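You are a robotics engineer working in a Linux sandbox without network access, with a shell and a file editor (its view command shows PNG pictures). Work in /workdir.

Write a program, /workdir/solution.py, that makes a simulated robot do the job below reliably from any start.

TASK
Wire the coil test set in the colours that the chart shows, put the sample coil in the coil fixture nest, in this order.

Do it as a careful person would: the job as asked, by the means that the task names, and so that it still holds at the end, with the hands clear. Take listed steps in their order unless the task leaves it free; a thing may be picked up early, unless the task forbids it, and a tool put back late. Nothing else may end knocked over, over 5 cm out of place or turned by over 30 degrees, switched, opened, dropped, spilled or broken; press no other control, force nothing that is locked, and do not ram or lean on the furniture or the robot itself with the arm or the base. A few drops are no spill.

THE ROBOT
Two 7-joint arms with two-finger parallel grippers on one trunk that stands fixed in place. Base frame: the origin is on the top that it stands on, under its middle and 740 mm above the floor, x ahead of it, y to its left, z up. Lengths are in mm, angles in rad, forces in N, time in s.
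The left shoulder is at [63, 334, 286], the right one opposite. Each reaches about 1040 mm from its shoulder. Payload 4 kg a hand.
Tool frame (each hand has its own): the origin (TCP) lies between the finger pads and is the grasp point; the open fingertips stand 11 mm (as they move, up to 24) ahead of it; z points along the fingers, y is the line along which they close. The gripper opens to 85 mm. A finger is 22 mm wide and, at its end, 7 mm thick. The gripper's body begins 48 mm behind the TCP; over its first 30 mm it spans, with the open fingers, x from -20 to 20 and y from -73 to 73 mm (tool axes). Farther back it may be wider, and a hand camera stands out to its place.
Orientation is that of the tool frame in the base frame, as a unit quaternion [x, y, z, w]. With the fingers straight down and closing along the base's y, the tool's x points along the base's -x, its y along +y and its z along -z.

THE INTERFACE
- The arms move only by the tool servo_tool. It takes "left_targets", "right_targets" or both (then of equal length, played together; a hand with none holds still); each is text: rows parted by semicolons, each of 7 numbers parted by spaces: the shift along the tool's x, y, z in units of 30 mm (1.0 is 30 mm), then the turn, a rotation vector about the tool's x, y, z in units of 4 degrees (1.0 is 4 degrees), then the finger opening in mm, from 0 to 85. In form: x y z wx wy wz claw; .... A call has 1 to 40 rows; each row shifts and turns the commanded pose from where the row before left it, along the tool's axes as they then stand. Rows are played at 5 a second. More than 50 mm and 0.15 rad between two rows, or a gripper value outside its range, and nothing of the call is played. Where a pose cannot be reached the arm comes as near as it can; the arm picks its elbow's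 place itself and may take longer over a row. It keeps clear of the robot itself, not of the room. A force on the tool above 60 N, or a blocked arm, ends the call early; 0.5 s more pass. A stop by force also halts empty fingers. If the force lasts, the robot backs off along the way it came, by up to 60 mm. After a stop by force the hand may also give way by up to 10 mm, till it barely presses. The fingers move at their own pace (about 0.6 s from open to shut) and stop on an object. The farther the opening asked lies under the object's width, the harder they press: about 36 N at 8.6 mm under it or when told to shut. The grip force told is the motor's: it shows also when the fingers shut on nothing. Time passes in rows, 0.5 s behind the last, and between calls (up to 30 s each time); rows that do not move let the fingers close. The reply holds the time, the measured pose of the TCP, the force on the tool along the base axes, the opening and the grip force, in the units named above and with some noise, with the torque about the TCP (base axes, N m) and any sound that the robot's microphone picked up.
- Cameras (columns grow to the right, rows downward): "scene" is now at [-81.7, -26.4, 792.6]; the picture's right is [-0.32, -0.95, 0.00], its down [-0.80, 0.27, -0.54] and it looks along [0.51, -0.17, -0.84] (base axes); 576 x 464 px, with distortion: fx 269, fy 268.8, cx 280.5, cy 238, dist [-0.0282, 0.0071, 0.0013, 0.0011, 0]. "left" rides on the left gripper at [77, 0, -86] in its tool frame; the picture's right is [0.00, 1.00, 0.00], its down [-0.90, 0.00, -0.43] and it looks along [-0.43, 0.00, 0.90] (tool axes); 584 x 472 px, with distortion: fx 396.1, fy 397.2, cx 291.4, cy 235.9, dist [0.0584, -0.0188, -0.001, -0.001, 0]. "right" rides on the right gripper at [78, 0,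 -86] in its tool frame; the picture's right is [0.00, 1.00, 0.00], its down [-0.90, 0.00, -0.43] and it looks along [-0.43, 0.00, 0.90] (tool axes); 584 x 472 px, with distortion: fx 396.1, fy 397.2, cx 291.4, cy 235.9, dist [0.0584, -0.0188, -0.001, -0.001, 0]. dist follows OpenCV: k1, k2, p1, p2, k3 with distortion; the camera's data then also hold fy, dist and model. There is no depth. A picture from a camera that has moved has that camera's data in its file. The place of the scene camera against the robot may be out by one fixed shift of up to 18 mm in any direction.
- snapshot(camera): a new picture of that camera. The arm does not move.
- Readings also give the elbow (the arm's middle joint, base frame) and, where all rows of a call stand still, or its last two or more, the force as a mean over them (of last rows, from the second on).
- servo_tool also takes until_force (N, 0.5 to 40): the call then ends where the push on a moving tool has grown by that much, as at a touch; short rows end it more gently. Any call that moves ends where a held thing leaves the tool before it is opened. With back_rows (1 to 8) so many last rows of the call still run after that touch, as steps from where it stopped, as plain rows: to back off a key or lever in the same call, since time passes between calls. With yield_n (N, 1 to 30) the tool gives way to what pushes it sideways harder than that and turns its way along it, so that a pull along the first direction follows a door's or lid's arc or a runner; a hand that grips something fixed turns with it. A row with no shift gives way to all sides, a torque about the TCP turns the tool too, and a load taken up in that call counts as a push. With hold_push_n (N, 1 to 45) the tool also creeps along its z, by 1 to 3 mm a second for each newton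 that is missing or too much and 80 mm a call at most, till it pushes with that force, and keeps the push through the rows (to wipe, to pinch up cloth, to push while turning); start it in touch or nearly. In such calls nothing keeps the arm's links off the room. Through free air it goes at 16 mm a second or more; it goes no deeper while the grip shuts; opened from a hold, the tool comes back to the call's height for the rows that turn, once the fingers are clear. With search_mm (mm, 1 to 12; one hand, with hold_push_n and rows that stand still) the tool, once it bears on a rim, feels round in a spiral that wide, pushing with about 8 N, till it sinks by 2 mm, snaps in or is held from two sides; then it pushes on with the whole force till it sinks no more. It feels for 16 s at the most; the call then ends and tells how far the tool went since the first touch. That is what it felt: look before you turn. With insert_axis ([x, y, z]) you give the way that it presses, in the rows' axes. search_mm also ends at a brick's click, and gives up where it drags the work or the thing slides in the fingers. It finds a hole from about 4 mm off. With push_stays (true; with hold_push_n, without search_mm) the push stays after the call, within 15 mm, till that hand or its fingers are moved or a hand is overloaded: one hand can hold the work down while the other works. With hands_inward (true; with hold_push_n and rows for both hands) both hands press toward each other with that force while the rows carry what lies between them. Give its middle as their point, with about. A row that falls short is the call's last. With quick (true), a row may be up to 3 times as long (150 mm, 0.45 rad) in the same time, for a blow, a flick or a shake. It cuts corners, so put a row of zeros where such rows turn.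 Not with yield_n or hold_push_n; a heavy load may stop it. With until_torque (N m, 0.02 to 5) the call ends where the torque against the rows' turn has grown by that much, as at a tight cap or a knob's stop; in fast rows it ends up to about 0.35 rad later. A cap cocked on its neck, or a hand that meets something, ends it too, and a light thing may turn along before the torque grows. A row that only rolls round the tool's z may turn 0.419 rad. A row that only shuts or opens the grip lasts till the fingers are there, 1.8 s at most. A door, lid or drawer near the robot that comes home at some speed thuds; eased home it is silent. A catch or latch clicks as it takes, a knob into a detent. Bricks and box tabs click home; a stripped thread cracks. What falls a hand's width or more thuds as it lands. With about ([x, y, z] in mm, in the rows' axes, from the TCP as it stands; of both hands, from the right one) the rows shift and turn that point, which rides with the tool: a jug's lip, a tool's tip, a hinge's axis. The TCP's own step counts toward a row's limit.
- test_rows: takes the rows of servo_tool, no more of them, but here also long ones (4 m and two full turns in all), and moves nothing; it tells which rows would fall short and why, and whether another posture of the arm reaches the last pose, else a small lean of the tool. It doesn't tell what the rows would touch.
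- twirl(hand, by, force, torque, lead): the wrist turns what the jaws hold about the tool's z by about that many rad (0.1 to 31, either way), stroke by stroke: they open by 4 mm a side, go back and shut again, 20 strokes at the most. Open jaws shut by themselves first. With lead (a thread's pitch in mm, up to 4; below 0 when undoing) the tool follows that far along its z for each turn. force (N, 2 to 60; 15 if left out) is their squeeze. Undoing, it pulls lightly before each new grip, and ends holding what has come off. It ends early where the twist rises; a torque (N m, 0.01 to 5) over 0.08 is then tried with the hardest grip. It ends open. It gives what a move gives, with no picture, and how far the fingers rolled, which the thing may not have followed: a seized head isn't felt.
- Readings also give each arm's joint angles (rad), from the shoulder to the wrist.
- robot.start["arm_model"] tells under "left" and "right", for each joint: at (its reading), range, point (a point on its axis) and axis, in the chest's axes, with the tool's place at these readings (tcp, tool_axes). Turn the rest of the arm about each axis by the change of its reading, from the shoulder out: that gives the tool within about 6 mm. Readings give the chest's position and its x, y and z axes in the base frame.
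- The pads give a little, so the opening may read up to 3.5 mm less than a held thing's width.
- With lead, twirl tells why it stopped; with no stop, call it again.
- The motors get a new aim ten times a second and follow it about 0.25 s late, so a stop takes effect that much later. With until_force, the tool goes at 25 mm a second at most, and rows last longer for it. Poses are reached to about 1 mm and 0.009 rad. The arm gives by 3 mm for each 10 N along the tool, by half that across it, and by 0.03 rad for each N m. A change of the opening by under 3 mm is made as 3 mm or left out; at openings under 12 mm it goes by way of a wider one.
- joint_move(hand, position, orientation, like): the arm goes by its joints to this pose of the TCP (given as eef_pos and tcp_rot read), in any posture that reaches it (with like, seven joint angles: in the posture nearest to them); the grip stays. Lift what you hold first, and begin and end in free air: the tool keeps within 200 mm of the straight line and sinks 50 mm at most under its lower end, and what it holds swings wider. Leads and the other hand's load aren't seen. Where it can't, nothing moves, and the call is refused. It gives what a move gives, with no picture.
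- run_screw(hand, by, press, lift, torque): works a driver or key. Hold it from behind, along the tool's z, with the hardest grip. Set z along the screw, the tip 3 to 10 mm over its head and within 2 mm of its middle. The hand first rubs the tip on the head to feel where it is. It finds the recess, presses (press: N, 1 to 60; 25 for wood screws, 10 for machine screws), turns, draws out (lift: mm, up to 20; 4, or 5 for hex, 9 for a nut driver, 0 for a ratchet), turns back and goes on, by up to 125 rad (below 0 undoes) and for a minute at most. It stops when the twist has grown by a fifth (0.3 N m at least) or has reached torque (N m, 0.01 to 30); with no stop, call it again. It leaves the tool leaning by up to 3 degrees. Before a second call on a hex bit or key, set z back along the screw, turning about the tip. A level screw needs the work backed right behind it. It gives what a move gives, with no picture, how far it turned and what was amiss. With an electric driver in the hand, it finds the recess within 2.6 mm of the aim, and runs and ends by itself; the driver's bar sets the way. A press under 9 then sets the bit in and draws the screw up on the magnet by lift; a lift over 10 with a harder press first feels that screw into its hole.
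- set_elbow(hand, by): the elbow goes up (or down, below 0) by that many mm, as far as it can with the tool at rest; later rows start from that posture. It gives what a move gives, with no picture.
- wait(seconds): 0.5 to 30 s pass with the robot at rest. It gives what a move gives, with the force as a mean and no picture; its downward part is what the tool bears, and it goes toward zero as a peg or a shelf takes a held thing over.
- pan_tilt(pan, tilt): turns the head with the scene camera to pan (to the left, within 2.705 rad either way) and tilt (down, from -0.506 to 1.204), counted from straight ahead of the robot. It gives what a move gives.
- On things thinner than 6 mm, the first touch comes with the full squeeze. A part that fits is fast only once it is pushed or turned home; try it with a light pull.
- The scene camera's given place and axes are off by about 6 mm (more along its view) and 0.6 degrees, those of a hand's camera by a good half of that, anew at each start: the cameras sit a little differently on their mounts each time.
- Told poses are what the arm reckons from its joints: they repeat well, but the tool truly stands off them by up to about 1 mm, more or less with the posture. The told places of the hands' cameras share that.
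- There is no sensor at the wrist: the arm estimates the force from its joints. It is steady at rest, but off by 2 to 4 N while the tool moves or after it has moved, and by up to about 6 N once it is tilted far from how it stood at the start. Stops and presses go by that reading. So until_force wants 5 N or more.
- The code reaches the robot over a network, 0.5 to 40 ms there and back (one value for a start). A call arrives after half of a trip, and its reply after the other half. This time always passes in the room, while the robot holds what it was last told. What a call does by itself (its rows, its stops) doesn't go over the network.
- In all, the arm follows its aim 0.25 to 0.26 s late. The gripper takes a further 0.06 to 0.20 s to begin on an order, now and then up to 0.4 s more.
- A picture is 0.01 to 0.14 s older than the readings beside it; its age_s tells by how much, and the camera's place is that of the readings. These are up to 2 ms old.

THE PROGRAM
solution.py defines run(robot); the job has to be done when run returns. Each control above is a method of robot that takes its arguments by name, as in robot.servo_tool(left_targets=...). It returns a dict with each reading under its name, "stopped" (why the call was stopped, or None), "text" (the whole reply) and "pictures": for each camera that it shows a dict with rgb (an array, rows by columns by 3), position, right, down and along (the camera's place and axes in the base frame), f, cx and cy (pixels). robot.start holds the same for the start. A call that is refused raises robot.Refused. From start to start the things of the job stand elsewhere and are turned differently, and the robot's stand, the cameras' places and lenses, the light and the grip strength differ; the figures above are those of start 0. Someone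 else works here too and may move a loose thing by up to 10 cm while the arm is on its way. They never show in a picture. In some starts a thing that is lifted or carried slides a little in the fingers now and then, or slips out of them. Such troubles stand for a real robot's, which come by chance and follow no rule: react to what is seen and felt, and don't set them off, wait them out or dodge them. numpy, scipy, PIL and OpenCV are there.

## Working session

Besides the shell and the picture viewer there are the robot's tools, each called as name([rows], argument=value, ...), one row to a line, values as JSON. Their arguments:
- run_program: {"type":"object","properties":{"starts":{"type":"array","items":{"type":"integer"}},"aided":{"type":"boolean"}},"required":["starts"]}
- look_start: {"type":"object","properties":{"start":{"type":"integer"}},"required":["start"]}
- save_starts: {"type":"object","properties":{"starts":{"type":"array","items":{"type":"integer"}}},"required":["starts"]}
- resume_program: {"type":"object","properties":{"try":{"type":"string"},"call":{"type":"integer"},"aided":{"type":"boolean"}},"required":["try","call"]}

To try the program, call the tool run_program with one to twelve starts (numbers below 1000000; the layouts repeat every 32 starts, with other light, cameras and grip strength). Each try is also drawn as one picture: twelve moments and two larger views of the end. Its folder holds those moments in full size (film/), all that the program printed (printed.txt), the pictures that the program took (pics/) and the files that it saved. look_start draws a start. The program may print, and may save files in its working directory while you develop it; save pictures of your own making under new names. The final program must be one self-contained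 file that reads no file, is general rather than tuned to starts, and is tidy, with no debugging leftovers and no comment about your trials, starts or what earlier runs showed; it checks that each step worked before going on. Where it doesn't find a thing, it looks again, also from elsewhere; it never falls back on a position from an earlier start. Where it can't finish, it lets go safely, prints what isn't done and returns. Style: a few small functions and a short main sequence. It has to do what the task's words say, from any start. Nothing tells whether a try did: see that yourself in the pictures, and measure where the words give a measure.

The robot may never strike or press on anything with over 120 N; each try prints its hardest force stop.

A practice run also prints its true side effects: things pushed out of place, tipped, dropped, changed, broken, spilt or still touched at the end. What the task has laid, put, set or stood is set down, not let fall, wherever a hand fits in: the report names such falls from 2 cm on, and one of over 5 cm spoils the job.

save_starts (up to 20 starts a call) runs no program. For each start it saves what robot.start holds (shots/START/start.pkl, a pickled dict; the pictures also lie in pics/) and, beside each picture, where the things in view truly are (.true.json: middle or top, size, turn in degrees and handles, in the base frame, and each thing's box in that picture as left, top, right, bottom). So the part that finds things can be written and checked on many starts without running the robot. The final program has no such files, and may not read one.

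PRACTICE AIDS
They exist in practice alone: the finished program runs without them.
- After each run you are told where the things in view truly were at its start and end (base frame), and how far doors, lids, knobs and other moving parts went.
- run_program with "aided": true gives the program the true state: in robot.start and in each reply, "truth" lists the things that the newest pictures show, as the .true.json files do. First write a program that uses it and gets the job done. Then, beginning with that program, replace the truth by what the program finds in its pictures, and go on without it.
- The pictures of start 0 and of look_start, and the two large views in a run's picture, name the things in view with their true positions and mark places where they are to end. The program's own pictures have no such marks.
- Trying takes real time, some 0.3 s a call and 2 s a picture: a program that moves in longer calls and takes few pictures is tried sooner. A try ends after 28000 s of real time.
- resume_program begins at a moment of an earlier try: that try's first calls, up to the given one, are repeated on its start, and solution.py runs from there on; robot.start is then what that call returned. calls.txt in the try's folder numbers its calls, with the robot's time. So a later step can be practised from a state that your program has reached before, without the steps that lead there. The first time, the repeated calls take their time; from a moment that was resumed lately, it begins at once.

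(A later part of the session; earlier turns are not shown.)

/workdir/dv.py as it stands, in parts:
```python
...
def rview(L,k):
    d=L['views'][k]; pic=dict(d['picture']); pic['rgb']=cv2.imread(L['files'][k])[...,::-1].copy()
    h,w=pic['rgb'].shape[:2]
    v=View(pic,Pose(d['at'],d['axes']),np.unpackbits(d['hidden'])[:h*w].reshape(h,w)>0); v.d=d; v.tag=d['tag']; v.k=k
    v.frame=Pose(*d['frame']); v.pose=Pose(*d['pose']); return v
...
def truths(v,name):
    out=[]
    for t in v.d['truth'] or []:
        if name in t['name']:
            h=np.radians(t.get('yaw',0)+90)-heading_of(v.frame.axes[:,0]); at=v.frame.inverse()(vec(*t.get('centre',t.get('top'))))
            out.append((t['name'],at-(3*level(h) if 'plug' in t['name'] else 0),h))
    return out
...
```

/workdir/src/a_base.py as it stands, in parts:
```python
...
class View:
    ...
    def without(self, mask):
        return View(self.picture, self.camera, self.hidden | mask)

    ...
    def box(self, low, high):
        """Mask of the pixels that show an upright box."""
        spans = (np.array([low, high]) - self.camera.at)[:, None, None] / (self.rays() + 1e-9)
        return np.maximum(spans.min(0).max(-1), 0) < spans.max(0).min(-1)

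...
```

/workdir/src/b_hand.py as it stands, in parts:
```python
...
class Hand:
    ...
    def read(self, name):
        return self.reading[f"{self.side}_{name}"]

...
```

```bash
cd /workdir && cat src/e_survey.py src/f_plan.py
```

```text
# ---------------------------------------------------------------- what is on the bench

BENCH = Grid.flat((-640, -340), (640, 200), 4.0, 1.0)
STANDING, LYING = (Grid.flat((-620, -310), (620, 130), z, 2.0) for z in (0.0, PLUG_HALF_WIDTH))
ARM_FOOT_RADIUS, POLE_RADIUS = 52.0, 70.0
WORK_AREA = vec(-400, -262, 0), vec(400, -50, 0)  # corners of the part of the bench where plugs are laid


@dataclass
class TestSet:
    sockets: np.ndarray
    colours: list  # what the chart asks for at each socket
    nest: np.ndarray
    posts: list  # the places and radii of the robot's own parts that stand on the bench

    @property
    def cases(self):
        """Two corners of the box round the row of instruments."""
        return vec(self.sockets[0, 0] - 47, -0.5, 0), vec(self.sockets[-1, 0] + 47, 400, CASE_TOP)

    def seat(self, socket, gap=0.0):
        """A plug in a socket, or so far out of it."""
        return Plug(self.colours[socket], self.sockets[socket] - (PLUG_HALF_LENGTH + gap) * INWARD, np.pi / 2)

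    def mate(self, socket):
        """The socket for the other end of the same lead."""
        return next(k for k, colour in enumerate(self.colours) if colour == self.colours[socket] and k != socket)


@dataclass
class Sight:
    loose: list  # plugs that lie on the bench
    plugged: dict  # socket: the plug that sits in it
    coil: np.ndarray
    cables: dict  # colour: mask on BENCH

    @property
    def plugs(self):
        return self.loose + list(self.plugged.values())


def study_test_set(hand):
    """Find the sockets and the nest, and read the chart."""
    sockets = find_sockets(hand)
    colours, nest, middle = None, None, vec(sockets[4:8, 0].mean(), FIXTURE_HALF_DEPTH, NEST_FLOOR)
    for x, y, z, lean in ((-50, -90, 220, 65), (-30, -130, 220, 65), (-70, -50, 240, 65), (0, -90, 260, 55)):
        if colours is None and hand.travel(Pose(vec(x, y, z), attitude(np.pi / 2, np.radians(lean)))):
            colours = chart_colours(hand.look())
    for height in (190, 240, 300):
        view = hand.look_from(middle + height * UP, middle, (60, 90, 120)) if nest is None else None
        nest = nest if view is None else fit_nest(view, middle)
    if colours is None or nest is None:
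        raise Unfinished("the chart wasn't read" if colours is None else "the nest wasn't found")
    foot, pole = hand.frame.inverse()([hand.foot, np.zeros(3)])
    return TestSet(sockets, colours, nest, [(foot, ARM_FOOT_RADIUS), (pole, POLE_RADIUS)])


def plug_hull(plug, margin=0.0):
    half = PLUG_HALF_WIDTH + margin
    return plug.pose(lattice((-PLUG_HALF_LENGTH - margin, PLUG_HALF_LENGTH + margin), (-half, half), (-half, half)))


def views_of_socket(views, test_set, socket):
    """The pictures that show the place of a socket's plug."""
    return [view for view in views if view.sees(test_set.seat(socket).at - np.outer((0, 12, 30), INWARD)).all()]


def spot_plugged(views, test_set, sockets):
    """The plugs that sit in some of the given sockets, fully or in part."""
    plugged, gaps = {}, np.arange(-2.0, 15.0)
    for socket in sockets:
        places = np.array([test_set.seat(socket, gap).at for gap in gaps])
        scores = [plug_likeness(view, test_set.colours[socket], places, INWARD, seated=True)
                  for view in views_of_socket(views, test_set, socket)]
        if not scores or np.mean(scores, axis=0).max() > 0.45:
            plugged[socket] = test_set.seat(socket)
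    return plugged


def measure_gap(views, test_set, socket):
    """How far a socket's plug stands out from its seat; infinite if no plug is seen there."""
    gaps, views = np.arange(-2.0, 15.0), views_of_socket(views, test_set, socket)
    scores = [np.mean([edge_contrast(view, test_set.seat(socket, gap), 0.3) for view in views] or 0) for gap in gaps]
    return gaps[np.argmax(scores)] if max(scores) > 0.2 else np.inf


def cable_masks(views):
    """Where the leads of each colour lie, without the wide green of the floor."""
    cables, points = {}, BENCH.points()
    for colour in COLOURS:
        inks = [np.zeros(BENCH.shape)] + [view.sample(view.inks[colour], points) for view in views]
        cables[colour] = np.any([(ink > 0.6) & (cv2.blur(ink, (35, 35)) < 0.45) for ink in inks], axis=0)
    return cables


def make_out(views, test_set, used):
    """What some pictures from above show, given the sockets that a plug was brought to."""
    views = [view.without(view.box(*test_set.cases)) for view in views]
    likeness, coil = max((spot_coil(view, STANDING) for view in views), key=lambda pair: pair[0], default=(0, None))
    coil = coil if likeness > 0.55 else None
    if coil is not None:
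        views = [view.without(view.outline(coil_hull(coil, 8))) for view in views]
    plugged, loose = spot_plugged(views, test_set, used), []
    views = [view.without(np.any([view.hidden] + [view.outline(plug_hull(plug, 2)) for plug in plugged.values()], 0))
             for view in views]
    for plug in sorted((plug for view in views for plug in spot_plugs(view, LYING)), key=lambda plug: -plug.score):
        same = [other for other in loose + list(plugged.values()) if other.colour == plug.colour]
        apart = all(norm(plug.at - post) > radius for post, radius in test_set.posts)
        if apart and len(same) < 2 and all(norm(plug.at - other.at) > 20 for other in same):
            loose.append(plug)
    return Sight(loose, plugged, coil, cable_masks(views))


def trace_cable(sight, plug):
    """Points 5 mm apart from a plug's middle along its cable, as far as that can be followed."""
    ink = cv2.GaussianBlur(np.float32(grown(sight.cables[plug.colour], 3)), (0, 0), 1.5)
    track, heading = list(plug.pose(lattice(range(0, -26, -5), (0,), (0,)))), plug.heading + np.pi
    kinks, bends = lattice(np.linspace(-0.3, 0.3, 13), np.linspace(-0.15, 0.15, 9)).T[..., None]
    turns = kinks + bends * np.arange(8)
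    while len(track) < 105:
        arcs = track[-1] + np.cumsum(5 * np.stack([np.cos(heading + turns), np.sin(heading + turns), 0 * turns], -1), 1)
        scores = ink[BENCH.cells(arcs)].mean(-1) - (kinks ** 2 + 4 * bends ** 2)[:, 0]
        best = np.argmax(scores)
        if scores[best] < 0.2:
            break
        track.append(arcs[best, 0])
        heading += turns[best, 0]
    return np.array(track) * (1, 1, 0)


def survey(hand, test_set, used):
    """Look the bench over from above, and again from elsewhere while something is missing."""
    stops = [(-300, -130), (0, -130), (300, -130)]
    stops = stops if hand.aim.at[0] < 0 else stops[::-1]
    stops += [(450, -50), (-450, -50), (430, -220), (-430, -220), (140, -60), (-170, -60), (0, -240)]
    views = []
    hand.grip(OPEN)
    for count, (x, y) in enumerate(stops, 1):
        view = hand.look_from(vec(x, y, 420), vec(x, y, 0), range(0, 360, 90 if count <= 3 else 30))
        views += [view] if view else []
        if count in (3, 5, 7, len(stops)):
            sight = make_out(views, test_set, used)
            if len(sight.plugs) == SOCKET_COUNT and sight.coil is not None:
                break
    return sight


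def standing_out(hand, test_set):
    """The sockets whose plugs don't look fully seated from close by."""
    stops = np.linspace(test_set.sockets[0, 0] - 20, test_set.sockets[-1, 0] + 20, 6)
    views = [hand.look_from(vec(x, -60, 230), vec(x, -25, 30), range(0, 360, 90)) for x in stops]
    views = [view.without(view.box(*test_set.cases)) for view in views if view]
    say("gaps", [float(measure_gap(views, test_set, socket)) for socket in range(SOCKET_COUNT)])
    return {socket for socket in range(SOCKET_COUNT) if measure_gap(views, test_set, socket) > 2.5}


def look_closely(hand, point, across, distance=200.0):
    """Pictures of a point from above, from either side of it."""
    views = [hand.look_from(point + distance * UP + side * across, point) for side in (0.27 * distance, -0.27 * distance)]
    return [view for view in views if view]


class Relief:
    """The heights of what is on the bench, without a plug that is to be taken or the loose parts of one lead."""

    def __init__(self, test_set, sight, target=None, without=None):
        self.heights = np.zeros(BENCH.shape, np.float32)
        self.add_cables({colour: mask for colour, mask in sight.cables.items() if colour != without}, sight, target)
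        for plug in sight.plugs:
            if plug is not target and (plug.colour != without or plug not in sight.loose):
                self.add(plug_hull(plug, 1.0), plug.at[2] + PLUG_HALF_WIDTH)
                self.add(plug.pose(lattice((-28, 33), (-3, 3), (0,))), plug.at[2] + 3)
        low, high = test_set.cases
        self.add(lattice((low[0] - 2, high[0] + 2), (low[1] - 2, high[1]), (0,)), CASE_TOP + 2)
        if sight.coil is not None:
            self.add(sight.coil + circle(COIL_RADIUS + 12, 0), COIL_HEIGHT + 5)
        for post, radius in test_set.posts:
            self.add(post + circle(radius + 8, 0), 400.0)

    @staticmethod
    def patch(points):
        mask = np.zeros(BENCH.shape, np.uint8)
        return cv2.fillConvexPoly(mask, cv2.convexHull(np.int32(BENCH.cells(points)[::-1]).T.copy()), 1) > 0

    def add(self, points, height):
        mask = self.patch(points)
        self.heights[mask] = np.maximum(self.heights[mask], height)

    def add_cables(self, cables, sight, target):
        for colour, mask in cables.items():
            shadows = np.zeros(BENCH.shape, bool)
            for plug in sight.loose:
                if plug.colour == colour:
                    mask = mask & ~self.patch(plug_hull(plug, 9.0 if colour == "black" else 5.0))
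                elif colour == "black":
                    shadows |= self.patch(plug_hull(plug, 13.0))
            if colour == "black":
                mask = ndimage.binary_propagation(opened(mask, 3) & ~shadows, mask=opened(mask, 3))
            self.heights[mask] = np.maximum(self.heights[mask], 2 * CABLE_RADIUS)
            if target and mask[BENCH.cells(target.pose(lattice(range(-14, 15), (-1, 0, 1), (0,))))].sum() > 5:
                self.heights[mask & self.patch(plug_hull(target, 15.0))] = target.at[2] + PLUG_HALF_WIDTH

    def room(self, points):
        """How far the points can sink before one of them touches something."""
        return np.min(points[..., 2] - self.heights[BENCH.cells(points)], axis=-1)

    def clearance(self):
        """How far each spot of the work area is from anything, up to 30 mm; tall things count as wider."""
        taken = (self.heights > 0) | grown(self.heights > 30, 45) | ~self.patch(lattice(*np.transpose(WORK_AREA)))
        return np.minimum(ndimage.distance_transform_edt(~taken) * BENCH.step, 30.0)


# ---------------------------------------------------------------- choosing grasps

CARRY_Z = 88.0  # the hand carries a plug at this height
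STAND_OFF = PIN_LENGTH + 9  # from this far out a plug feels for its socket
LEAD_LENGTH = 520.0
CABLE_OPENING, TUG_LIFT = 18.0, 20.0
PLUG_LINE = lattice((-20, 0, 20), (0,), (0,))
PLUG_SIDE = lattice(range(-13, 14, 2), (0,), (-3, -1.5, 0, 1.5, 3))


@dataclass
class Grasp:
    cost: float
    tool: Pose = None
    opening: float = None
    held: Pose = None  # the plug in tool axes, once the fingers are shut


@cache
def sweep_points(opening, width):
    """Points on the hand, close together where the fingertips sweep as they shut on a width."""
    reach, across = tip_reach(width), np.arange(width / 2 + 2.5, opening / 2 + FINGER_THICKNESS + 1.6, 1.5)
    tips = lattice(np.arange(-12, 13, 3), np.r_[across, -across], (reach,))
    edges = lattice((-12, 12), np.r_[across, -across], (reach - 4, reach - 8, reach - 13))
    return np.vstack([tips, edges, hand_points(opening)])


def as_held(tool, plug):
    """A plug's pose in tool axes once the fingers have shut on it."""
    local = tool.inverse() @ plug.pose
    axis = local.axes[:, 0] * (1, 0, 1) / norm(local.axes[:, 0] * (1, 0, 1))
    across = vec(0, np.sign(local.axes[1, 1]), 0)
    return Pose(local.at * (1, 0, 1), np.column_stack([axis, across, np.cross(axis, across)]))


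def tool_at(plug, held, roll=0.0):
    """The tool pose that puts the held plug so, rolled about its pin."""
    return plug.pose @ Pose(np.zeros(3), turn((roll, 0, 0))) @ held.inverse()


def carry_path(start, goal, peak=None):
    """Tool poses that lead from the bench up, across (by way of a peak, if given) and down to a goal."""
    first, last = (pose.at_height(CARRY_Z) for pose in (start, goal - 40 * INWARD))
    across = [first.toward(last, share) for share in (0.25, 0.5, 0.75)] if peak is None else [
        peak, peak.toward(last, 0.33), peak.toward(last, 0.67)]
    return [first, *across, last, goal - 12 * INWARD, goal]


def reel_pose(hand, test_set, socket, held, goal):
    """A high pose for the held plug that draws the lead's other end out to near its own socket."""
    mate, places = test_set.mate(socket), test_set.sockets[:, 0]
    side = np.sign(places[mate] - places[socket])
    best, plug = (np.inf, None), hand.aim @ held
    for out, y, share, pitch in product((-60, 0, 60, 120), (-120, -190), (0, 0.5), (-20, 0, 20, 40)):
        reach = abs(places[mate] - places[socket]) + out + 140
        at = vec(places[socket] - side * out, y, np.clip((LEAD_LENGTH - reach) / 0.65, CARRY_Z, 360))
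        heading = heading_of(plug.axes[:, 0]) + share * wrap(np.pi / 2 - heading_of(plug.axes[:, 0]))
        peak = tool_at(Plug("", at, heading, np.radians(pitch)), held)
        cost = at[2] / 150 + abs(pitch - 20) / 60 + hand.plan(hand.aim, *carry_path(hand.aim, goal, peak)[:5])[0]
        best = (cost, peak) if cost < best[0] else best
    return best[1]


def plan_insertion(hand, relief, seat, held, start):
    """The cost and the tool pose of the best way to seat a plug that is held at `start`."""
    best = np.inf, None
    for roll in np.radians([0, 12, -12, 24, -24, 36, -36]):
        tool = tool_at(seat, held, roll)
        if 1.5 * abs(roll) < best[0] and relief.room(tool(hand_points(24.0))) > 1:
            cost = 1.5 * abs(roll) + hand.plan(start, *carry_path(start, tool - STAND_OFF * INWARD), tool)[0]
            best = (cost, tool) if cost < best[0] else best
    return best


def fit_fingers(relief, plug, axes, skew):
    """The best place for the fingers on a plug with the tool's axes given."""
    best, reach = Grasp(np.inf), tip_reach(2 * PLUG_HALF_WIDTH)
    least = 2 * PLUG_HALF_WIDTH / np.cos(skew) + 2 * FINGER_HALF_WIDTH * np.tan(abs(skew))
    for (spare, narrow), along in product(((13, 0.0), (7, 0.3), (4, 1.0)), (-4, -8, 0, -12, 4, 8)):
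        opening = float(round(least + spare))
        pad = Pose(plug.pose((along, 0, 0)), axes) @ Pose(vec(0, 0, 5 - reach), np.eye(3))
        rise = max(1.2 - relief.room(pad(sweep_points(opening, 2 * PLUG_HALF_WIDTH))), -1.0)
        tool = pad + rise * UP
        sides = [tool.inverse()(plug.pose(PLUG_SIDE + (0, side * PLUG_HALF_WIDTH, 0))) for side in (-1, 1)]
        cover = min(np.mean((np.abs(side[:, 0]) < FINGER_HALF_WIDTH) & (side[:, 2] < reach)) for side in sides)
        cost = narrow + 0.03 * abs(along + 4) + 12 * max(0.55 - cover, 0) ** 2 / 0.55
        if cover > 0.2 and cost < best.cost:
            best = Grasp(cost, tool, opening, as_held(tool, plug))
    return best


def attitudes():
    """Ways to hold the hand to a plug, the plainest first: cost, lean, roll, skew and flip."""
    ways = [(0.012 * abs(lean - 10) + 0.06 * abs(roll) + 0.05 * abs(skew), *np.radians([lean, roll, skew]), flipped)
            for lean, roll, skew, flipped in product(range(0, 51, 10), (0, 12, -12, 18, -18), (0, 18, -18, 35, -35), (0, 1))]
    return sorted(ways)


def plan_grasp(hand, relief, plug, seat=None):
    """The best grasp on a plug; with a seat given, one that also leads there."""
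    best = Grasp(np.inf)
    for prior, lean, roll, skew, flipped in attitudes():
        axes = attitude(plug.heading + skew, lean, roll, flipped)
        if prior >= best.cost or hand.plan(Pose(plug.at - 18 * axes[:, 2], axes))[0] + prior >= best.cost:
            continue
        grasp = fit_fingers(relief, plug, axes, skew)
        if grasp.cost + prior < best.cost:
            onward = (plan_insertion(hand, relief, seat, grasp.held, grasp.tool)[0] if seat
                      else hand.plan(grasp.tool, grasp.tool + 80 * UP)[0])
            grasp.cost += prior + onward
            best = grasp if grasp.cost < best.cost else best
    return best


def cable_grasps(relief, track):
    """Ways to pinch a cable that lies along a track: cost, index on the track, the way along it, and tool pose."""
    for k in range(10, min(len(track) - 3, 56), 2):
        heading = heading_of(track[k + 2] - track[k - 2])
        for lean, roll, flipped in product((0, 20, -20, 40, -40), (0, 20, -20), (False, True)):
            axes = attitude(heading, np.radians(lean), np.radians(roll), flipped)
            tips = np.vstack([finger_sections(2 * CABLE_RADIUS, side)[0] for side in (-1, 1)]) @ axes.T
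            lowest = tips[tips[:, 2] < tips[:, 2].min() + 4].mean(0)
            tool = Pose(track[k] - (lowest[0], lowest[1], tips[:, 2].min() - 0.3), axes)
            if relief.room(tool(sweep_points(CABLE_OPENING, 8.0))) > -1.5:
                yield k / 20 + abs(lean) / 40 + abs(roll) / 15, k, heading, tool


def plan_tug(hand, relief, track, seat):
    """Tool poses for the start and the end of a pull at a cable that brings its plug to a free spot."""
    free, tugs = relief.clearance(), []
    for cost, k, heading, tool in sorted(cable_grasps(relief, track), key=lambda grasp: grasp[0]):
        cost += hand.plan(tool)[0] if sum(k == other[1] for other in tugs) == 0 else np.inf
        for steps, angle in product((12, 18, 24, 32), np.radians(range(-75, 76, 25))) if cost < np.inf else ():
            way = np.vstack([track[:k], track[k] + np.outer(5 * np.arange(steps + 1), level(heading + angle))])
            gain = free[BENCH.cells(way[steps - 4:steps + 5])].min() / 6 - norm(way[steps] - seat) / 200
            if np.all(np.clip(way[-1], *WORK_AREA) == way[-1]):
                tugs.append((cost + steps / 30 + angle ** 2 / 2 - gain, k, tool, tool + (way[-1] - track[k])))
    for _, _, start, end in sorted(tugs, key=lambda tug: tug[0])[:200]:
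        path = [start.toward(end, share) + TUG_LIFT * UP for share in (0.25, 0.5, 0.75)] + [end + 8 * UP]
        if min(relief.room(pose(hand_points(CABLE_OPENING))) for pose in path) > 0 and hand.plan(start, *path)[0] < np.inf:
            return start, end
    return None, None


def plan_rake(hand, relief, track):
    """Tool poses for the start and the end of a stroke of the shut fingers that draws a cable off the instruments."""
    best, points = (np.inf, None, None), hand_points(SHUT)
    for k, behind, roll, length, flipped in product(range(8, min(len(track), 56), 2), (10, 7, 5), (15, 25), (100, 50), (0, 1)):
        axes = attitude(0.0, 0.0, np.radians(roll), flipped)
        edge = vec(0, -np.sign(axes[1, 1]) * FINGER_THICKNESS, tip_reach(SHUT))
        start = Pose(track[k] + (0, behind, 0.3) - axes @ edge, axes)
        end, cost = start - length * INWARD, k / 20 + 10 / behind + 50 / length
        if cost < best[0] and track[k, 1] > -110 and relief.room(start(points)) > 0:
            if min(relief.room(start.toward(end, share)(points)) for share in np.linspace(0, 1, 20)) > -2 * CABLE_RADIUS:
                best = min(best, (cost + hand.plan(start, end)[0], start, end), key=lambda rake: rake[0])
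    return best[1:]
```

```bash
cd /workdir && cat src/g_wire.py src/h_coil.py src/z_main.py dev/log.py dev/run.py
```

```text
# ---------------------------------------------------------------- handling plugs

PLUG_WIDTHS, CABLE_WIDTHS = (11.0, 14.8), (1.0, 9.0)  # what the shut fingers read on them
SEATING_PUSH, BINDING_PUSH, HARDEST_PUSH = 14.0, 27.0, 40.0


def come_down(hand, tool, opening):
    """Lower the fingers to a pose, feeling for what is under them; True if they got near it."""
    hover = tool + 70 * UP
    if not hand.travel(hover, hand.plan(hover, tool)[1]):
        return False
    hand.grip(opening)
    if hand.move(tool + 16 * UP):
        hand.aim = hand.pose
        if not hand.move(tool, until_force=8):
            hand.move(hand.aim + 1.5 * UP)
    return norm(hand.pose.at - tool.at) < 5


def pinch(hand, tool, opening, widths):
    """Come down on a thing and shut the fingers; True if they hold something of the right width."""
    if come_down(hand, tool, opening) and widths[0] < hand.grip(SHUT) < widths[1]:
        return True
    say("no grip", hand.pose.at - tool.at, hand)
    let_go(hand, opening)
    return False


def let_go(hand, opening):
    """Open the fingers, draw them back along themselves and lift the hand."""
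    hand.grip(opening)
    clear = hand.aim - 20 * hand.aim.axes[:, 2]
    hand.move(clear, clear + 58 * UP, step=15)


def same_plug(plug, plugs):
    """The same plug as found in other pictures, or None."""
    return next((other for other in plugs if other.colour == plug.colour and norm(other.at - plug.at) < 20), None)


def take_plug(hand, test_set, sight, plug, seat, limit):
    """Look at a plug from close by and take it, if a grasp costs under `limit`; its pose in tool axes, or None."""
    tag("close")
    views = look_closely(hand, plug.at, level(plug.heading + np.pi / 2))
    near = make_out(views, test_set, sight.plugged)
    if same_plug(plug, near.loose) is None:
        say("not seen", plug)
        return None
    others = [same_plug(other, near.loose) or other for other in sight.loose if other is not plug]
    plug = fit_plug(views, same_plug(plug, near.loose))
    near = Sight([plug] + others, sight.plugged, sight.coil if near.coil is None else near.coil, near.cables)
    grasp = plan_grasp(hand, Relief(test_set, near, plug), plug, seat)
    say("grasp", plug, grasp, hand)
    return grasp.held if grasp.cost < limit and pinch(hand, grasp.tool, grasp.opening, PLUG_WIDTHS) else None


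def rocking(hand, aim, socket):
    """Poses that rock the held plug about its socket, the way that it can turn between the fingers."""
    lever = hand.pose.at - socket
    turns = [turn(angle * aim.axes[:, 1]) for angle in (0.11, -0.11)]
    return [Pose(aim.at + rock @ lever - lever, rock @ aim.axes) for rock in turns]


def press_home(hand, goal, socket, rest):
    """Push a plug whose pin is in its socket, step by step, straight and free of side loads; True if it snapped in.

    `rest` is the force that the hand read in free air.
    """
    snapped = hand.heard("snap")
    for _ in range(18):
        load = hand.force - rest
        if -load[1] > (SEATING_PUSH if snapped else HARDEST_PUSH):
            break
        straight = hand.aim.axes @ turn(0.7 * turn_between(hand.pose.axes, goal.axes))
        aim = Pose(hand.aim.at + 3.5 * INWARD + load * (0.3, 0, 0.3), straight)
        moved = hand.move(*(rocking(hand, aim, socket) if -load[1] > BINDING_PUSH else []), aim, step=8)
        snapped = snapped or hand.heard("snap")
        if not moved:
            break
    say("press", snapped, _, hand.pose.at - goal.at, load, hand)
    hand.move(Pose(hand.pose.at, goal.axes))
    return snapped


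def insert(hand, goal, socket):
    """From in front of the socket, feel for it with the held plug and push the plug home."""
    before, rest = hand.pose, hand.force
    for search in (6, 11):
        hand.play([[0] * 6 + [SHUT]] * 10, hold_push_n=12, search_mm=search,
                  insert_axis=(INWARD @ hand.aim.axes).tolist())
        hand.aim = hand.pose
        say("search", hand.pose.at - goal.at, hand.reading.get(f"the {hand.side} tool went since the first touch"), hand)
        sank = hand.heard("snap") or "sank" in (hand.reading["stopped"] or "") or hand.pose.at[1] > goal.at[1] - 8
        if sank and press_home(hand, goal, socket, rest):
            return True
        hand.move(hand.aim - 18 * INWARD, before, step=10)
    return False


def lay_down(hand, relief, held):
    """Lay the held plug on a free spot near by and let go of it."""
    plug, free = hand.aim @ held, relief.clearance()
    spots = [Plug("", plug.at * (1, 1, 0) + shift, heading_of(plug.axes[:, 0]))
             for shift in lattice(range(-150, 151, 15), range(-150, 61, 15), (PLUG_HALF_WIDTH + 1,))]
    spots.sort(key=lambda spot: norm(spot.at - plug.at) / 12 - free[BENCH.cells(spot.pose(PLUG_LINE))].min())
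    for tool in (tool_at(spot, held) for spot in spots[:60]):
        if relief.room(tool(hand_points(24.0))) > -4 and hand.plan(hand.aim, tool)[0] < np.inf:
            hand.move(tool.at_height(max(hand.aim.at[2], 50)), until_force=12)
            break
    hand.move(hand.aim - ((hand.aim @ held).at[2] - PLUG_HALF_WIDTH - 1) * UP, until_force=7)
    say("laid down", (hand.aim @ held).at, hand)
    let_go(hand, 24.0)


def plug_in(hand, test_set, sight, plug, socket, limit, reel):
    """Take a loose plug to its socket, on the way reeling its lead in if asked; True if it went home."""
    seat, relief = test_set.seat(socket), Relief(test_set, sight, plug)
    held = take_plug(hand, test_set, sight, plug, seat, limit)
    if held is None:
        return False
    _, goal = plan_insertion(hand, relief, seat, held, hand.aim)
    if goal is not None:
        peak = reel_pose(hand, test_set, socket, held, goal) if reel else None
        way = carry_path(hand.aim, goal - STAND_OFF * INWARD, peak)
        carried = hand.move(*way, until_force=12)
        say("carried", carried, way[1].at, hand)
        tag("held"); hand.look()  # dev
        if carried and hand.width > PLUG_WIDTHS[0] and insert(hand, goal, test_set.sockets[socket]):
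            let_go(hand, 24.0)
            return True
    if hand.width > PLUG_WIDTHS[0]:
        lay_down(hand, relief, held)
    else:
        let_go(hand, 24.0)
    return False


def press_again(hand, test_set, sight, socket, back):
    """Take a plug that sits in its socket, `back` mm behind its middle, and push it home; True if it was there."""
    place = test_set.seat(socket, back)
    others = {other: plug for other, plug in sight.plugged.items() if other != socket}
    grasp = plan_grasp(hand, Relief(test_set, replace(sight, plugged=others)), place)
    if grasp.cost == np.inf or not pinch(hand, grasp.tool, grasp.opening, (CABLE_WIDTHS[0], PLUG_WIDTHS[1])):
        return False
    press_home(hand, grasp.tool, test_set.sockets[socket], hand.force * INWARD)
    let_go(hand, 24.0)
    return True


def tug(hand, relief, track, seat):
    """Draw a plug that can't be taken to a free spot, by its cable; True if the cable was moved."""
    start, end = plan_tug(hand, relief, track, seat.at)
    say("tug", seat.colour, len(track), track[0], None if start is None else (start.at, end.at))
    if start is None or not pinch(hand, start, CABLE_OPENING, CABLE_WIDTHS):
        return False
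    moved = hand.move(start + TUG_LIFT * UP, end + TUG_LIFT * UP, end + 8 * UP, until_force=9)
    say("tugged", moved, hand)
    let_go(hand, CABLE_OPENING)
    return True


def rake(hand, relief, track):
    """Draw a cable that can't be pinched away from the instruments; True if the stroke was made."""
    start, end = plan_rake(hand, relief, track)
    say("rake", None if start is None else (start.at, end.at))
    if start is None:
        return False
    down = come_down(hand, start, SHUT)
    if down:
        hand.move(end, until_force=12)
    say("raked", down, hand.pose.at, hand)
    let_go(hand, SHUT)
    return down


# ---------------------------------------------------------------- wiring

TUG_COST = 3.0  # a grasp that costs more than this is worse than a tug at the cable


def open_jobs(test_set, sight):
    """Each empty socket with the loose plug that belongs in it, or None where that plug isn't seen."""
    for colour in COLOURS:
        plugs = sorted((plug for plug in sight.loose if plug.colour == colour), key=lambda plug: plug.at[0])
        sockets = [k for k, wanted in enumerate(test_set.colours) if wanted == colour and k not in sight.plugged]
        if len(plugs) < len(sockets):
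            left = plugs and trace_cable(sight, plugs[0])[-1, 0] < plugs[0].at[0]
            plugs = [None] + plugs if left else plugs + [None]
        yield from zip(sockets, plugs)


def turn_in_order(test_set, sight, socket):
    """How late a socket should come, so that the leads don't hook into each other or cover plugs.

    A lead that is begun is finished. The leads go from right to left, each starting with its outer socket.
    """
    own, other = test_set.sockets[[socket, test_set.mate(socket)], 0] - test_set.sockets[:, 0].mean()
    if test_set.mate(socket) in sight.plugged:
        return -8.0
    return (abs(own + other) / 100 if abs(own) < abs(other) else 0.0) - (own + other) / 300


def would_hook(test_set, sight, socket):
    """Whether a lead's other end lies among wired leads that are too far away to be hooked into."""
    places, mate = test_set.sockets[:, 0], test_set.mate(socket)
    middles = [(places[k] + places[test_set.mate(k)]) / 2 for k in sight.plugged if test_set.mate(k) in sight.plugged]
    return any(np.sign(mate - socket) * (middle - (places[socket] + places[mate]) / 2) > 280 for middle in middles)


def next_job(hand, test_set, sight, setbacks):
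    """The socket to work on next, its plug, the cost of the grasp, and whether to reel the lead in."""
    plugs = dict(open_jobs(test_set, sight))
    costs = {socket: plan_grasp(hand, Relief(test_set, sight, plug), plug, test_set.seat(socket)).cost if plug else np.inf
             for socket, plug in plugs.items()}
    socket = min(plugs, key=lambda k: (min(costs[k], TUG_COST + 6 * (plugs[k] is None)) + 2 * setbacks[k]
                                       + turn_in_order(test_set, sight, k)))
    mate = test_set.mate(socket)
    reel = mate in plugs and (costs[mate] > TUG_COST or would_hook(test_set, sight, socket))
    say("costs", {k: round(float(c), 1) for k, c in costs.items()})
    return socket, plugs[socket], costs[socket], reel


def track_to(sight, colour, plug):
    """The course of a cable from a plug on; where that plug isn't seen, as found from the other end."""
    if plug:
        return trace_cable(sight, plug)
    ends = [other for other in sight.plugs if other.colour == colour]
    return trace_cable(sight, ends[0])[::-1] if ends else np.zeros((1, 3))


def work_on(hand, test_set, sight, misses, tugs):
    """Do the next thing for an empty socket. Returns that socket if a plug was taken to it, and whether it went home."""
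    socket, plug, cost, reel = next_job(hand, test_set, sight, misses + tugs)
    say("job", socket, plug, cost, reel)
    if misses[socket] + tugs[socket] > 7:
        raise Unfinished(f"{SOCKET_COUNT - len(sight.plugged)} plugs aren't in their sockets, nor is the coil in its nest")
    seat, limit = test_set.seat(socket), TUG_COST + 2 * (tugs[socket] - misses[socket])
    if cost > limit:
        tugs[socket] += 1
        relief, track = Relief(test_set, sight, without=seat.colour), track_to(sight, seat.colour, plug)
        if tug(hand, relief, track, seat) or rake(hand, relief, track) or cost == np.inf:
            return None, False
    seated = plug_in(hand, test_set, sight, plug, socket, max(limit, cost) + 1, reel)
    misses[socket] += not seated
    return socket, seated


def wire(hand, test_set):
    """Put all plugs into their sockets, and see that they are home; returns the last sight of the bench."""
    misses, tugs, presses = np.zeros((3, SOCKET_COUNT), int)
    used, home = set(), set()  # the sockets that may hold a plug, and those where it was pushed home
    for _ in range(45):
        tag("survey")
        sight = survey(hand, test_set, used)
        say("survey", sight, hand)
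        used = set(sight.plugged)
        home &= used
        if len(home) == SOCKET_COUNT:
            tag("row")
            home -= {socket for socket in standing_out(hand, test_set) if presses[socket] < 2}
            if len(home) == SOCKET_COUNT:
                return sight
        if home == used:
            socket, seated = work_on(hand, test_set, sight, misses, tugs)
            if socket is not None:
                used.add(socket)
                home |= {socket} if seated else set()
                presses[socket] = 0
            continue
        for socket in used - home:
            presses[socket] += 1
            if any(press_again(hand, test_set, sight, socket, back) for back in (3, 24, 12)):
                home.add(socket)
            else:
                used.discard(socket)
    raise Unfinished("not all plugs are home, nor is the coil in its nest")


# ---------------------------------------------------------------- the coil

COIL_WIDTHS, COIL_OPENING = (29.0, 38.0), 52.0
COIL_GRIP = 40.0  # the grasp point's height over the coil's feet
# Shifts (mm) and turns (degrees) with which the coil is tried in the nest.
NEST_TRIES = [(0, 0, 0), (0, 0, 6), (0, 0, -6), (2.5, 0, 0), (-2.5, 0, 0), (0, 2.5, 0), (0, -2.5, 0), (0, 0, 12), (0, 0, -12),
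              *lattice((-2.5, 2.5), (-2.5, 2.5), (0,))]


def measure_coil(hand, guess):
    """The coil's pose from close by, on the bench or on the instruments; None if it doesn't stand near the guess."""
    views = look_closely(hand, guess + 25 * UP, INWARD, 190.0)
    spots = [spot_coil(view, Grid.flat(guess - 130, guess + 130, z, 2.0)) for view in views for z in (0.0, NEST_FLOOR)]
    places = [at for likeness, at in spots if likeness > 0.5]
    say("coil likeness", [(round(float(l), 2), at) for l, at in spots])
    if not places:
        return None
    return fit_coil(views, max(places, key=lambda at: sum(coil_likeness(view, at) for view in views)))


def nest_path(tool, goal):
    """Tool poses that lift the coil just over the nest's rim and carry it there."""
    first, last = (pose.at_height(NEST_RIM + 8 + COIL_GRIP) for pose in (tool, goal))
    return [first.toward(last, share) for share in (0, 0.33, 0.67, 1)]


def plan_coil(hand, test_set, relief, coil):
    """The tool poses that take the coil and set it in the nest with its plate square to the rim."""
    best = np.inf, None, None
    for lean, heading, flipped in product(range(0, 61, 10), range(0, 360, 15), (False, True)):
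        tool = Pose(coil.at + COIL_GRIP * UP, attitude(np.radians(heading), np.radians(lean), 0.0, flipped))
        room = min(relief.room(tool(hand_points(opening))) for opening in (COIL_OPENING, 35.0))
        cost = lean / 30 + max(4 - room, 0) / 2
        if room < 0.5 or cost + hand.plan(tool)[0] >= best[0]:
            continue
        for quarter in range(4):
            goal = Pose(test_set.nest, turn(quarter * np.pi / 2 * UP)) @ coil.inverse() @ tool
            total = (cost + norm(turn_between(tool.axes, goal.axes)) / 3
                     + hand.plan(tool, *nest_path(tool, goal), goal)[0])
            if total < best[0] and goal((0, 0, -WRIST_TO_TCP))[1] < 130:
                best = total, tool, goal
    return best[1:]


def set_down(hand, tool):
    """Lower the held coil till it bears; True if that is no higher than planned."""
    hand.move(tool + 11 * UP, until_force=8)
    hand.aim = hand.pose
    hand.move(tool - 10 * UP, step=3, until_force=6)
    say("lowered", hand.pose.at - tool.at, hand)
    hand.move(hand.pose)
    return hand.pose.at[2] < tool.at[2] + 3


def carry_coil(hand, test_set, tool, goal):
    """Take the held coil to the nest; where it won't go down into that, put it back where it stood."""
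    way = nest_path(tool, goal)
    tries = (Pose(test_set.nest + (x, y, 0), turn(np.radians(angle) * UP)) @ (goal - test_set.nest) for x, y, angle in NEST_TRIES)
    seated = hand.move(*way, until_force=12) and any(hand.width > COIL_WIDTHS[0] and set_down(hand, pose) for pose in tries)
    if not seated and hand.width > COIL_WIDTHS[0]:
        hand.move(hand.aim.at_height(way[0].at[2]), way[0], until_force=12)
        set_down(hand, tool)
    return seated


def place_coil(hand, test_set, sight):
    """Put the coil in the nest, and see that it stands there."""
    tag("coil")
    coil = None if sight.coil is None else measure_coil(hand, sight.coil)
    for _ in range(6):
        if coil is None:
            sight = survey(hand, test_set, sight.plugged)
            coil = None if sight.coil is None else measure_coil(hand, sight.coil)
            continue
        tool, goal = plan_coil(hand, test_set, Relief(test_set, replace(sight, coil=None)), coil)
        say("coil", coil.at, np.degrees(heading_of(coil.axes[:, 0])), None if tool is None else (tool.axes[:, 2], goal.axes[:, 2]))
        if tool is None:
            break
        seated = False
        if pinch(hand, tool, COIL_OPENING, COIL_WIDTHS):
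            tag("coil held"); hand.look()  # dev
            seated = carry_coil(hand, test_set, tool, goal)
            let_go(hand, COIL_OPENING)
        hand.grip(OPEN)
        tag("coil placed")
        coil = measure_coil(hand, test_set.nest if seated else hand.aim.at * (1, 1, 0) + coil.at[2] * UP)
        say("placed", seated, None if coil is None else coil.at - test_set.nest)
        if seated and coil is not None and norm(coil.at - test_set.nest) < 4:
            return
    raise Unfinished("the coil isn't in its nest")


def run(robot):
    try:
        frame = find_layout(robot)
        hand, spare = (Hand(robot, side, frame) for side in ("right", "left")[::1 if frame.axes[0, 0] > 0 else -1])
        park(spare)
        test_set = study_test_set(hand)
        say("set", test_set)
        sight = wire(hand, test_set)
        place_coil(hand, test_set, sight)
        print("The test set is wired and the coil is in its nest.")
    except Unfinished as reason:
        print("Not done:", reason)


# ---- dev: log of all views
import pickle, traceback
np.set_printoptions(suppress=True, precision=1, linewidth=170)
LOG = dict(views=[], tag='', extra={})
_look = Hand.look
def _logged_look(self):
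    view = _look(self)
    LOG['views'].append(dict(at=view.camera.at, axes=view.camera.axes, hidden=np.packbits(view.hidden), tag=LOG['tag'], side=self.side,
        frame=(self.frame.at, self.frame.axes), pose=(self.pose.at, self.pose.axes), width=self.width, clock=self.reading['clock'],
        truth=LOG.get('truth'), picture={k: v for k, v in view.picture.items() if k != 'rgb'}))
    return view
Hand.look = _logged_look
class Spy:
    def __init__(self, robot):
        self._robot = robot; LOG['calls'] = []; LOG['start'] = {k: v for k, v in robot.start.items()}
    def __getattr__(self, name):
        item = getattr(self._robot, name)
        if name in ('start', 'Refused'): return item
        def call(**kw):
            try:
                reply = item(**kw)
            except self._robot.Refused as e:
                LOG['calls'].append((name, kw, str(e))); raise
            if name == 'snapshot': LOG['truth'] = reply.get('truth')
            slim = dict(reply); slim['pictures'] = {c: {k: v for k, v in p.items() if k != 'rgb'} for c, p in (reply.get('pictures') or {}).items()}
            LOG['calls'].append((name, kw, slim))
            return reply
        return call
def logged(main):
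    def run(robot):
        try:
            main(Spy(robot))
        except Exception:
            print(traceback.format_exc()[-900:])
        pickle.dump(LOG, open('log.pkl', 'wb'))
    return run


LOG['said'] = []
def tag(name): LOG['tag'] = name
def say(*items):
    out = []
    for it in items:
        if isinstance(it, Hand):
            r = it.reading; text = r['text']
            out.append('[t%d #%d w%.1f F%s %s %s]' % (r['clock'], len(LOG['calls']), it.width, np.round(it.read('force')).astype(int).tolist(), (r['stopped'] or '')[:70], text[text.find('heard'):][:20].split('\n')[0] if 'heard' in text else ''))
        elif isinstance(it, Plug): out.append('%s%s h%d r%d s%.2f' % (it.colour, it.at, np.degrees(it.heading), np.degrees(it.rise), it.score))
        elif isinstance(it, Grasp):
            out.append('cost %.1f' % it.cost + ('' if it.tool is None else ' z%.1f open%d zaxis%s held%s' % (it.tool.at[2], it.opening, np.round(it.tool.axes[:, 2] * 100).astype(int), it.held.at)))
        elif isinstance(it, Sight):
            out.append('loose ' + ' '.join('%s(%d,%d)' % (p.colour[:3], *p.at[:2]) for p in it.loose) + ' | in ' + ''.join(str(k) for k in sorted(it.plugged)) + ' | coil %s' % it.coil)
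        elif isinstance(it, TestSet): LOG['extra']['set'] = dict(it.__dict__); out.append('%s' % it.nest)
        elif isinstance(it, float): out.append('%.2f' % it)
        else: out.append(str(it))
    LOG['said'].append('v%d ' % len(LOG['views']) + ' '.join(out))
run = logged(run)
```

```bash
cd /workdir && cat dv.py feat.py t5.py ev.py sstat.py sd.sh; nproc; free -g
```

```text
import pickle,glob,json,sys,time
from solution import *
from mont import mont
np.set_printoptions(suppress=True,precision=1,linewidth=170)
def rlog(run):
    run='runs/'+run
    L=pickle.load(open(run+'/log.pkl','rb'))
    fs=sorted((f for f in glob.glob(run+'/pics/*.png') if '/000_' not in f and 'scene' not in f), key=lambda f:int(f.split('/')[-1].split('_')[0]))
    L['files']=fs; L['run']=run
    return L
def rview(L,k):
    d=L['views'][k]; pic=dict(d['picture']); pic['rgb']=cv2.imread(L['files'][k])[...,::-1].copy()
    h,w=pic['rgb'].shape[:2]
    v=View(pic,Pose(d['at'],d['axes']),np.unpackbits(d['hidden'])[:h*w].reshape(h,w)>0); v.d=d; v.tag=d['tag']; v.k=k
    v.frame=Pose(*d['frame']); v.pose=Pose(*d['pose']); return v
def views(L,tag=''):
    return [rview(L,k) for k,d in enumerate(L['views']) if d['tag'].startswith(tag)]
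def truths(v,name):
    out=[]
    for t in v.d['truth'] or []:
        if name in t['name']:
            h=np.radians(t.get('yaw',0)+90)-heading_of(v.frame.axes[:,0]); at=v.frame.inverse()(vec(*t.get('centre',t.get('top'))))
            out.append((t['name'],at-(3*level(h) if 'plug' in t['name'] else 0),h))
    return out
def show(v,mask=False):
    im=np.ascontiguousarray(v.rgb[...,::-1]).copy()
    if mask and v.hidden is not None: cv2.drawContours(im,cv2.findContours(v.hidden.astype(np.uint8),0,1)[0],-1,(255,0,255),1)
    return im
PAL={'red':(0,0,255),'yellow':(0,255,255),'green':(0,255,0),'blue':(255,60,0),'black':(255,0,255)}
class _R:
    def __init__(s,L): s.start=L['start']
def setup(L):
    v=rview(L,len(L['views'])-1); return Hand(_R(L),v.d['side'],v.frame),TestSet(**L['extra']['set'])
def group(L,end):
    """the views with one tag that end just before index `end`"""
    k=end-1
    while k>0 and L['views'][k-1]['tag']==L['views'][end-1]['tag'] and L['views'][k]['clock']-L['views'][k-1]['clock']<14: k-=1
    return [rview(L,j) for j in range(k,end)]
def heat(R): return cv2.applyColorMap(np.uint8(np.sqrt(np.clip(R.heights/66,0,1))*255),cv2.COLORMAP_BONE)
def px(p): return np.int32(BENCH.cells(p)[::-1]).T.copy()
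from sstat import *
from multiprocessing import Pool
NAMES='body slice flank tail shoulder pin gleam wide'.split()
def feats(view,colour,at,axis):
    def share(probes, least):
        seen = probe(view, view.free, at, axis, probes).mean(-1)
        return probe(view, view.inks[colour], at, axis, probes).mean(-1) / np.maximum(seen, least)
    ink,unc=(probe(view,im[colour],at,axis,BODY) for im in (view.inks,view.uncovered))
    sh=ink.shape[:-1]+(15,4); ink=ink.reshape(sh).min(-1); unc=unc.reshape(sh).min(-1)
    sl=ink.sum(-1)/np.maximum(unc.sum(-1),6)
    return np.stack([share(BODY,0.8),np.minimum(sl,1),share(FLANKS,0.3),share(TAIL,0.8),share(SHOULDERS,0.3),share(PIN,0.3),pin_gleam(view,at,axis),ink.mean(-1)],-1)
W=vec(0.6,0.5,-0.6,0.35,-0.2,-0.35,1.0,0)
def one(run):
    L=rlog(run); H,T=setup(L); out=[]; seen=set()
    for a,b,loose,used in surveys(L):
        tp=true_plugs(L,a,b)
        key=tuple(sorted((n,round(p[0]/6),round(p[1]/6)) for n,p,h in tp))
        if key in seen: continue
        seen.add(key)
        for k in range(a,a+3):
            v=rview(L,k); v=v.without(v.box(*T.cases))
            for n,p,h in tp:
                if p[2]>24: v=v.without(v.outline(plug_hull(Plug('',p*(1,0,1)-(0,16,0),np.pi/2),2)))
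            for n,p,h in truths(v,'sample coil'): v=v.without(v.outline(coil_hull(p*(1,1,0),8)))
            pts=LYING.points()
            for c in COLOURS:
                ink,sn=(v.sample(im[c],pts) for im in (v.inks,v.uncovered))
                near,wide=(cv2.GaussianBlur(ink,(0,0),r)/np.maximum(cv2.GaussianBlur(sn,(0,0),r),0.7) for r in (2.5,7))
                pk=(near>0.55)&(near-wide>0.18)&(near==cv2.dilate(near,disc(13)))
                for point in pts[pk][np.argsort(-near[pk])[:10]]:
                    at,hd=point,0.
                    for sp,hs in ((np.arange(-12,13,4),np.radians(np.arange(0,360,15))),(np.arange(-3,4,1.5),np.radians(np.arange(-10,11,5)))):
                        sh=lattice(sp,sp,(0,))[:,None]; ax=np.array([level(hd+x) for x in hs])
                        F=feats(v,c,at+sh,ax); S=F@W; i,j=np.unravel_index(S.argmax(),S.shape); at,hd=at+sh[i,0],hd+hs[j]
                    if not v.sees(Plug('',at,hd).pose(lattice((-20,0,16),(0,),(3,)))).all(): continue
                    e=[(min(norm((at-p-d*level(h))[:2]) for d in (0,6)),m) for m,(n,p,h) in enumerate(tp) if n.startswith(c) and p[2]<24] or [(99,-1)]
                    out.append(dict(run=run,a=a,k=k,c=c,at=at,hd=hd,f=F[i,j],err=min(e)[0],id=min(e)[1]))
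    return out
if __name__=='__main__':
    runs=[r.split('/')[1] for p in sys.argv[1:] for r in sorted(glob.glob('runs/%s*/log.pkl'%p))]
    pickle.dump([o for r in Pool(2).map(one,runs,1) for o in r],open('/tmp/feat.pkl','wb'))
import pickle,numpy as np,collections
from scipy.optimize import minimize
np.set_printoptions(suppress=True,precision=2,linewidth=170)
D=pickle.load(open('/tmp/feat.pkl','rb'))
def report(w,name):
    for blk in (True,False):
        best=collections.defaultdict(lambda:-9); worst=collections.defaultdict(lambda:-9)
        for d in D:
            if (d['c']=='black')!=blk: continue
            s=d['f']@w
            if d['err']<5: key=(d['run'],d['a'],d['id']); best[key]=max(best[key],s)
            elif d['err']>22: key=(d['run'],d['a'],d['c']); worst[key]=max(worst[key],s)
        print(name,'black' if blk else 'other',len(best),'true',np.percentile(list(best.values()),(0,1,3,10,50)),'false',len(worst),np.percentile(list(worst.values()),(50,90,97,99,100)))
report(np.array([1,0,-.6,.35,0,-.35,.4,0]),'old'); report(np.array([0.6,0.5,-0.6,0.35,-0.2,-0.35,1.0,0]),'W')
X=np.array([d['f'] for d in D if d['err']<5 or d['err']>22]); y=np.array([d['err']<5 for d in D if d['err']<5 or d['err']>22])*2-1
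r=minimize(lambda p:np.logaddexp(0,-y*(X@p[:-1]+p[-1])).sum()+0.05*p[:-1]@p[:-1],np.zeros(9)).x
print(r); report(r[:-1]/-r[-1],'fit'); print(r[:-1]/-r[-1])
from sstat import *
from multiprocessing import Pool
def one(run):
    L=rlog(run); H,T=setup(L); out=[]; seen=set()
    for a,b,loose,used in surveys(L):
        tp=true_plugs(L,a,b)
        key=tuple(sorted((n,round(p[0]/6),round(p[1]/6)) for n,p,h in tp))
        if key in seen: continue
        seen.add(key)
        used=[k for k in range(10) if any(abs(p[0]-T.sockets[k,0])<8 and p[2]>24 and p[1]>-40 for n,p,h in tp)]
        tp=[t for t in tp if -5<t[1][2]<24 or t[1][1]<-45 and t[1][2]>0]
        if not tp: continue
        s=make_out([rview(L,k) for k in range(a,min(b,a+5))],T,used)
        def err(p,t):
            return min(norm((p.at-t[1]-d*level(t[2]))[:2]) for d in (0,6))
        miss=[(t[0][:3],t[1].round().astype(int).tolist()) for t in tp if not any(t[0][:3]==p.colour[:3] and err(p,t)<7 for p in s.loose)]
        false=[(p.colour[:3],p.at[:2].astype(int).tolist(),round(float(p.score),2)) for p in s.loose if not any(t[0][:3]==p.colour[:3] and err(p,t)<7 for t in tp)]
        good=[(p.colour,float(p.score)) for p in s.loose if any(t[0][:3]==p.colour[:3] and err(p,t)<7 for t in tp)]
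        out.append((run,a,miss,false,good))
    return out
if __name__=='__main__':
    runs=[r.split('/')[1] for p in sys.argv[1:] for r in sorted(glob.glob('runs/%s*/log.pkl'%p))]
    R=[o for r in Pool(2).map(one,runs,1) for o in r]
    for run,a,miss,false,good in R:
        if miss or false: print(run[:3],run[9:],a,'miss',*miss,'false',*false)
    G=[g for o in R for g in o[4]]
    print(len(R),'surveys',len(G),'good',sum(len(o[2]) for o in R),'miss',sum(len(o[3]) for o in R),'false; black',np.percentile([s for c,s in G if c=='black'],(0,2,10,50))*10,'other',np.percentile([s for c,s in G if c!='black'],(0,2,10,50))*10)
from dv import *
import re
def surveys(L):
    for line in L['said']:
        m=re.match(r'v(\d+) survey loose(.*)\| in (\d*)',line)
        if m:
            e=int(m[1]); k=e-1
            prev=[int(re.match(r'v(\d+)',x)[1]) for x in L['said'] if int(re.match(r'v(\d+)',x)[1])<e]
            k=max(prev) if prev else 0
            while L['views'][k]['tag']!='survey' and k<e-1: k+=1
            yield k,e,[(c,float(x),float(y)) for c,x,y in re.findall(r'(\w+)\((-?\d+),(-?\d+)\)',m[2])],[int(c) for c in m[3]]
def true_plugs(L,a,b):
    out=[]
    for d in L['views'][a:b]:
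        class V: pass
        v=V(); v.d=d; v.frame=Pose(*d['frame'])
        for n,at,h in truths(v,'plug'):
            if all(n!=m or norm(at-p)>12 for m,p,_ in out): out.append((n,at,h))
    return out
if __name__=='__main__':
  for run in sys.argv[1:]:
    L=rlog(run); n=0
    for a,b,loose,used in surveys(L):
        tp=[t for t in true_plugs(L,a,b) if -5<t[1][2]<24 or t[1][1]<-45 and t[1][2]>0]; n+=1
        miss=[(t[0][:3],t[1].round().astype(int).tolist()) for t in tp if not any(t[0][:3]==c and np.hypot(x-t[1][0],y-t[1][1])<12 for c,x,y in loose)]
        false=[(c,x,y) for c,x,y in loose if not any(t[0][:3]==c and np.hypot(x-t[1][0],y-t[1][1])<12 for t in tp)]
        if miss or false: print(run[4:],a,b,'miss',miss,'false',false)
#!/bin/bash
# sd.sh RUN REGEX [width]
python3 said.py $1 "$2" | sed 's/stopped in row [0-9]* (\(right\|left\) hand)://; s/it sank and bears again, or is held fr[o]*/sank/; s/the force on the tool changed by as mu[ch]*/FORCE/; s/  */ /g; s/\. / /g; s/ 6.5\]/]/' | cut -c1-${3:-150}
2
               total        used        free      shared  buff/cache   available
Mem:               3           0           3           0           0           3
Swap:              0           0           0
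```

```bash
cd /workdir && python3 - <<'E'
s=open('feat.py').read()
s=s.replace("v=rview(L,k); v=v.without(v.box(*T.cases))","v=rview(L,k); coils=truths(v,'sample coil'); v=v.without(v.box(*T.cases))").replace("in truths(v,'sample coil'): v=","in coils: v=")
open('feat.py','w').write(s)
E
time python3 feat.py 015 014 && python3 t5.py
```

```text
old black 359 true [0.67 0.91 0.95 1.03 1.21] false 226 [0.78 0.92 0.97 1.07 1.17]
old other 825 true [0.87 1.19 1.28 1.32 1.44] false 333 [0.77 0.92 1.06 1.13 1.19]
W black 359 true [0.9  1.02 1.12 1.18 1.43] false 226 [0.79 1.   1.07 1.09 1.3 ]
W other 825 true [1.18 1.35 1.42 1.5  1.73] false 333 [0.79 0.97 1.1  1.17 1.24]
[  6.71   5.9   -3.56  -0.38  -2.21  -6.75  10.85   9.52 -14.12]
fit black 359 true [0.59 1.08 1.18 1.28 1.48] false 226 [0.59 0.86 0.98 1.03 1.06]
fit other 825 true [1.16 1.38 1.47 1.56 1.74] false 333 [0.4  0.7  0.88 0.94 1.21]
[ 0.48  0.42 -0.25 -0.03 -0.16 -0.48  0.77  0.67]
real	2m15.588s
user	4m17.912s
sys	0m3.999s
```

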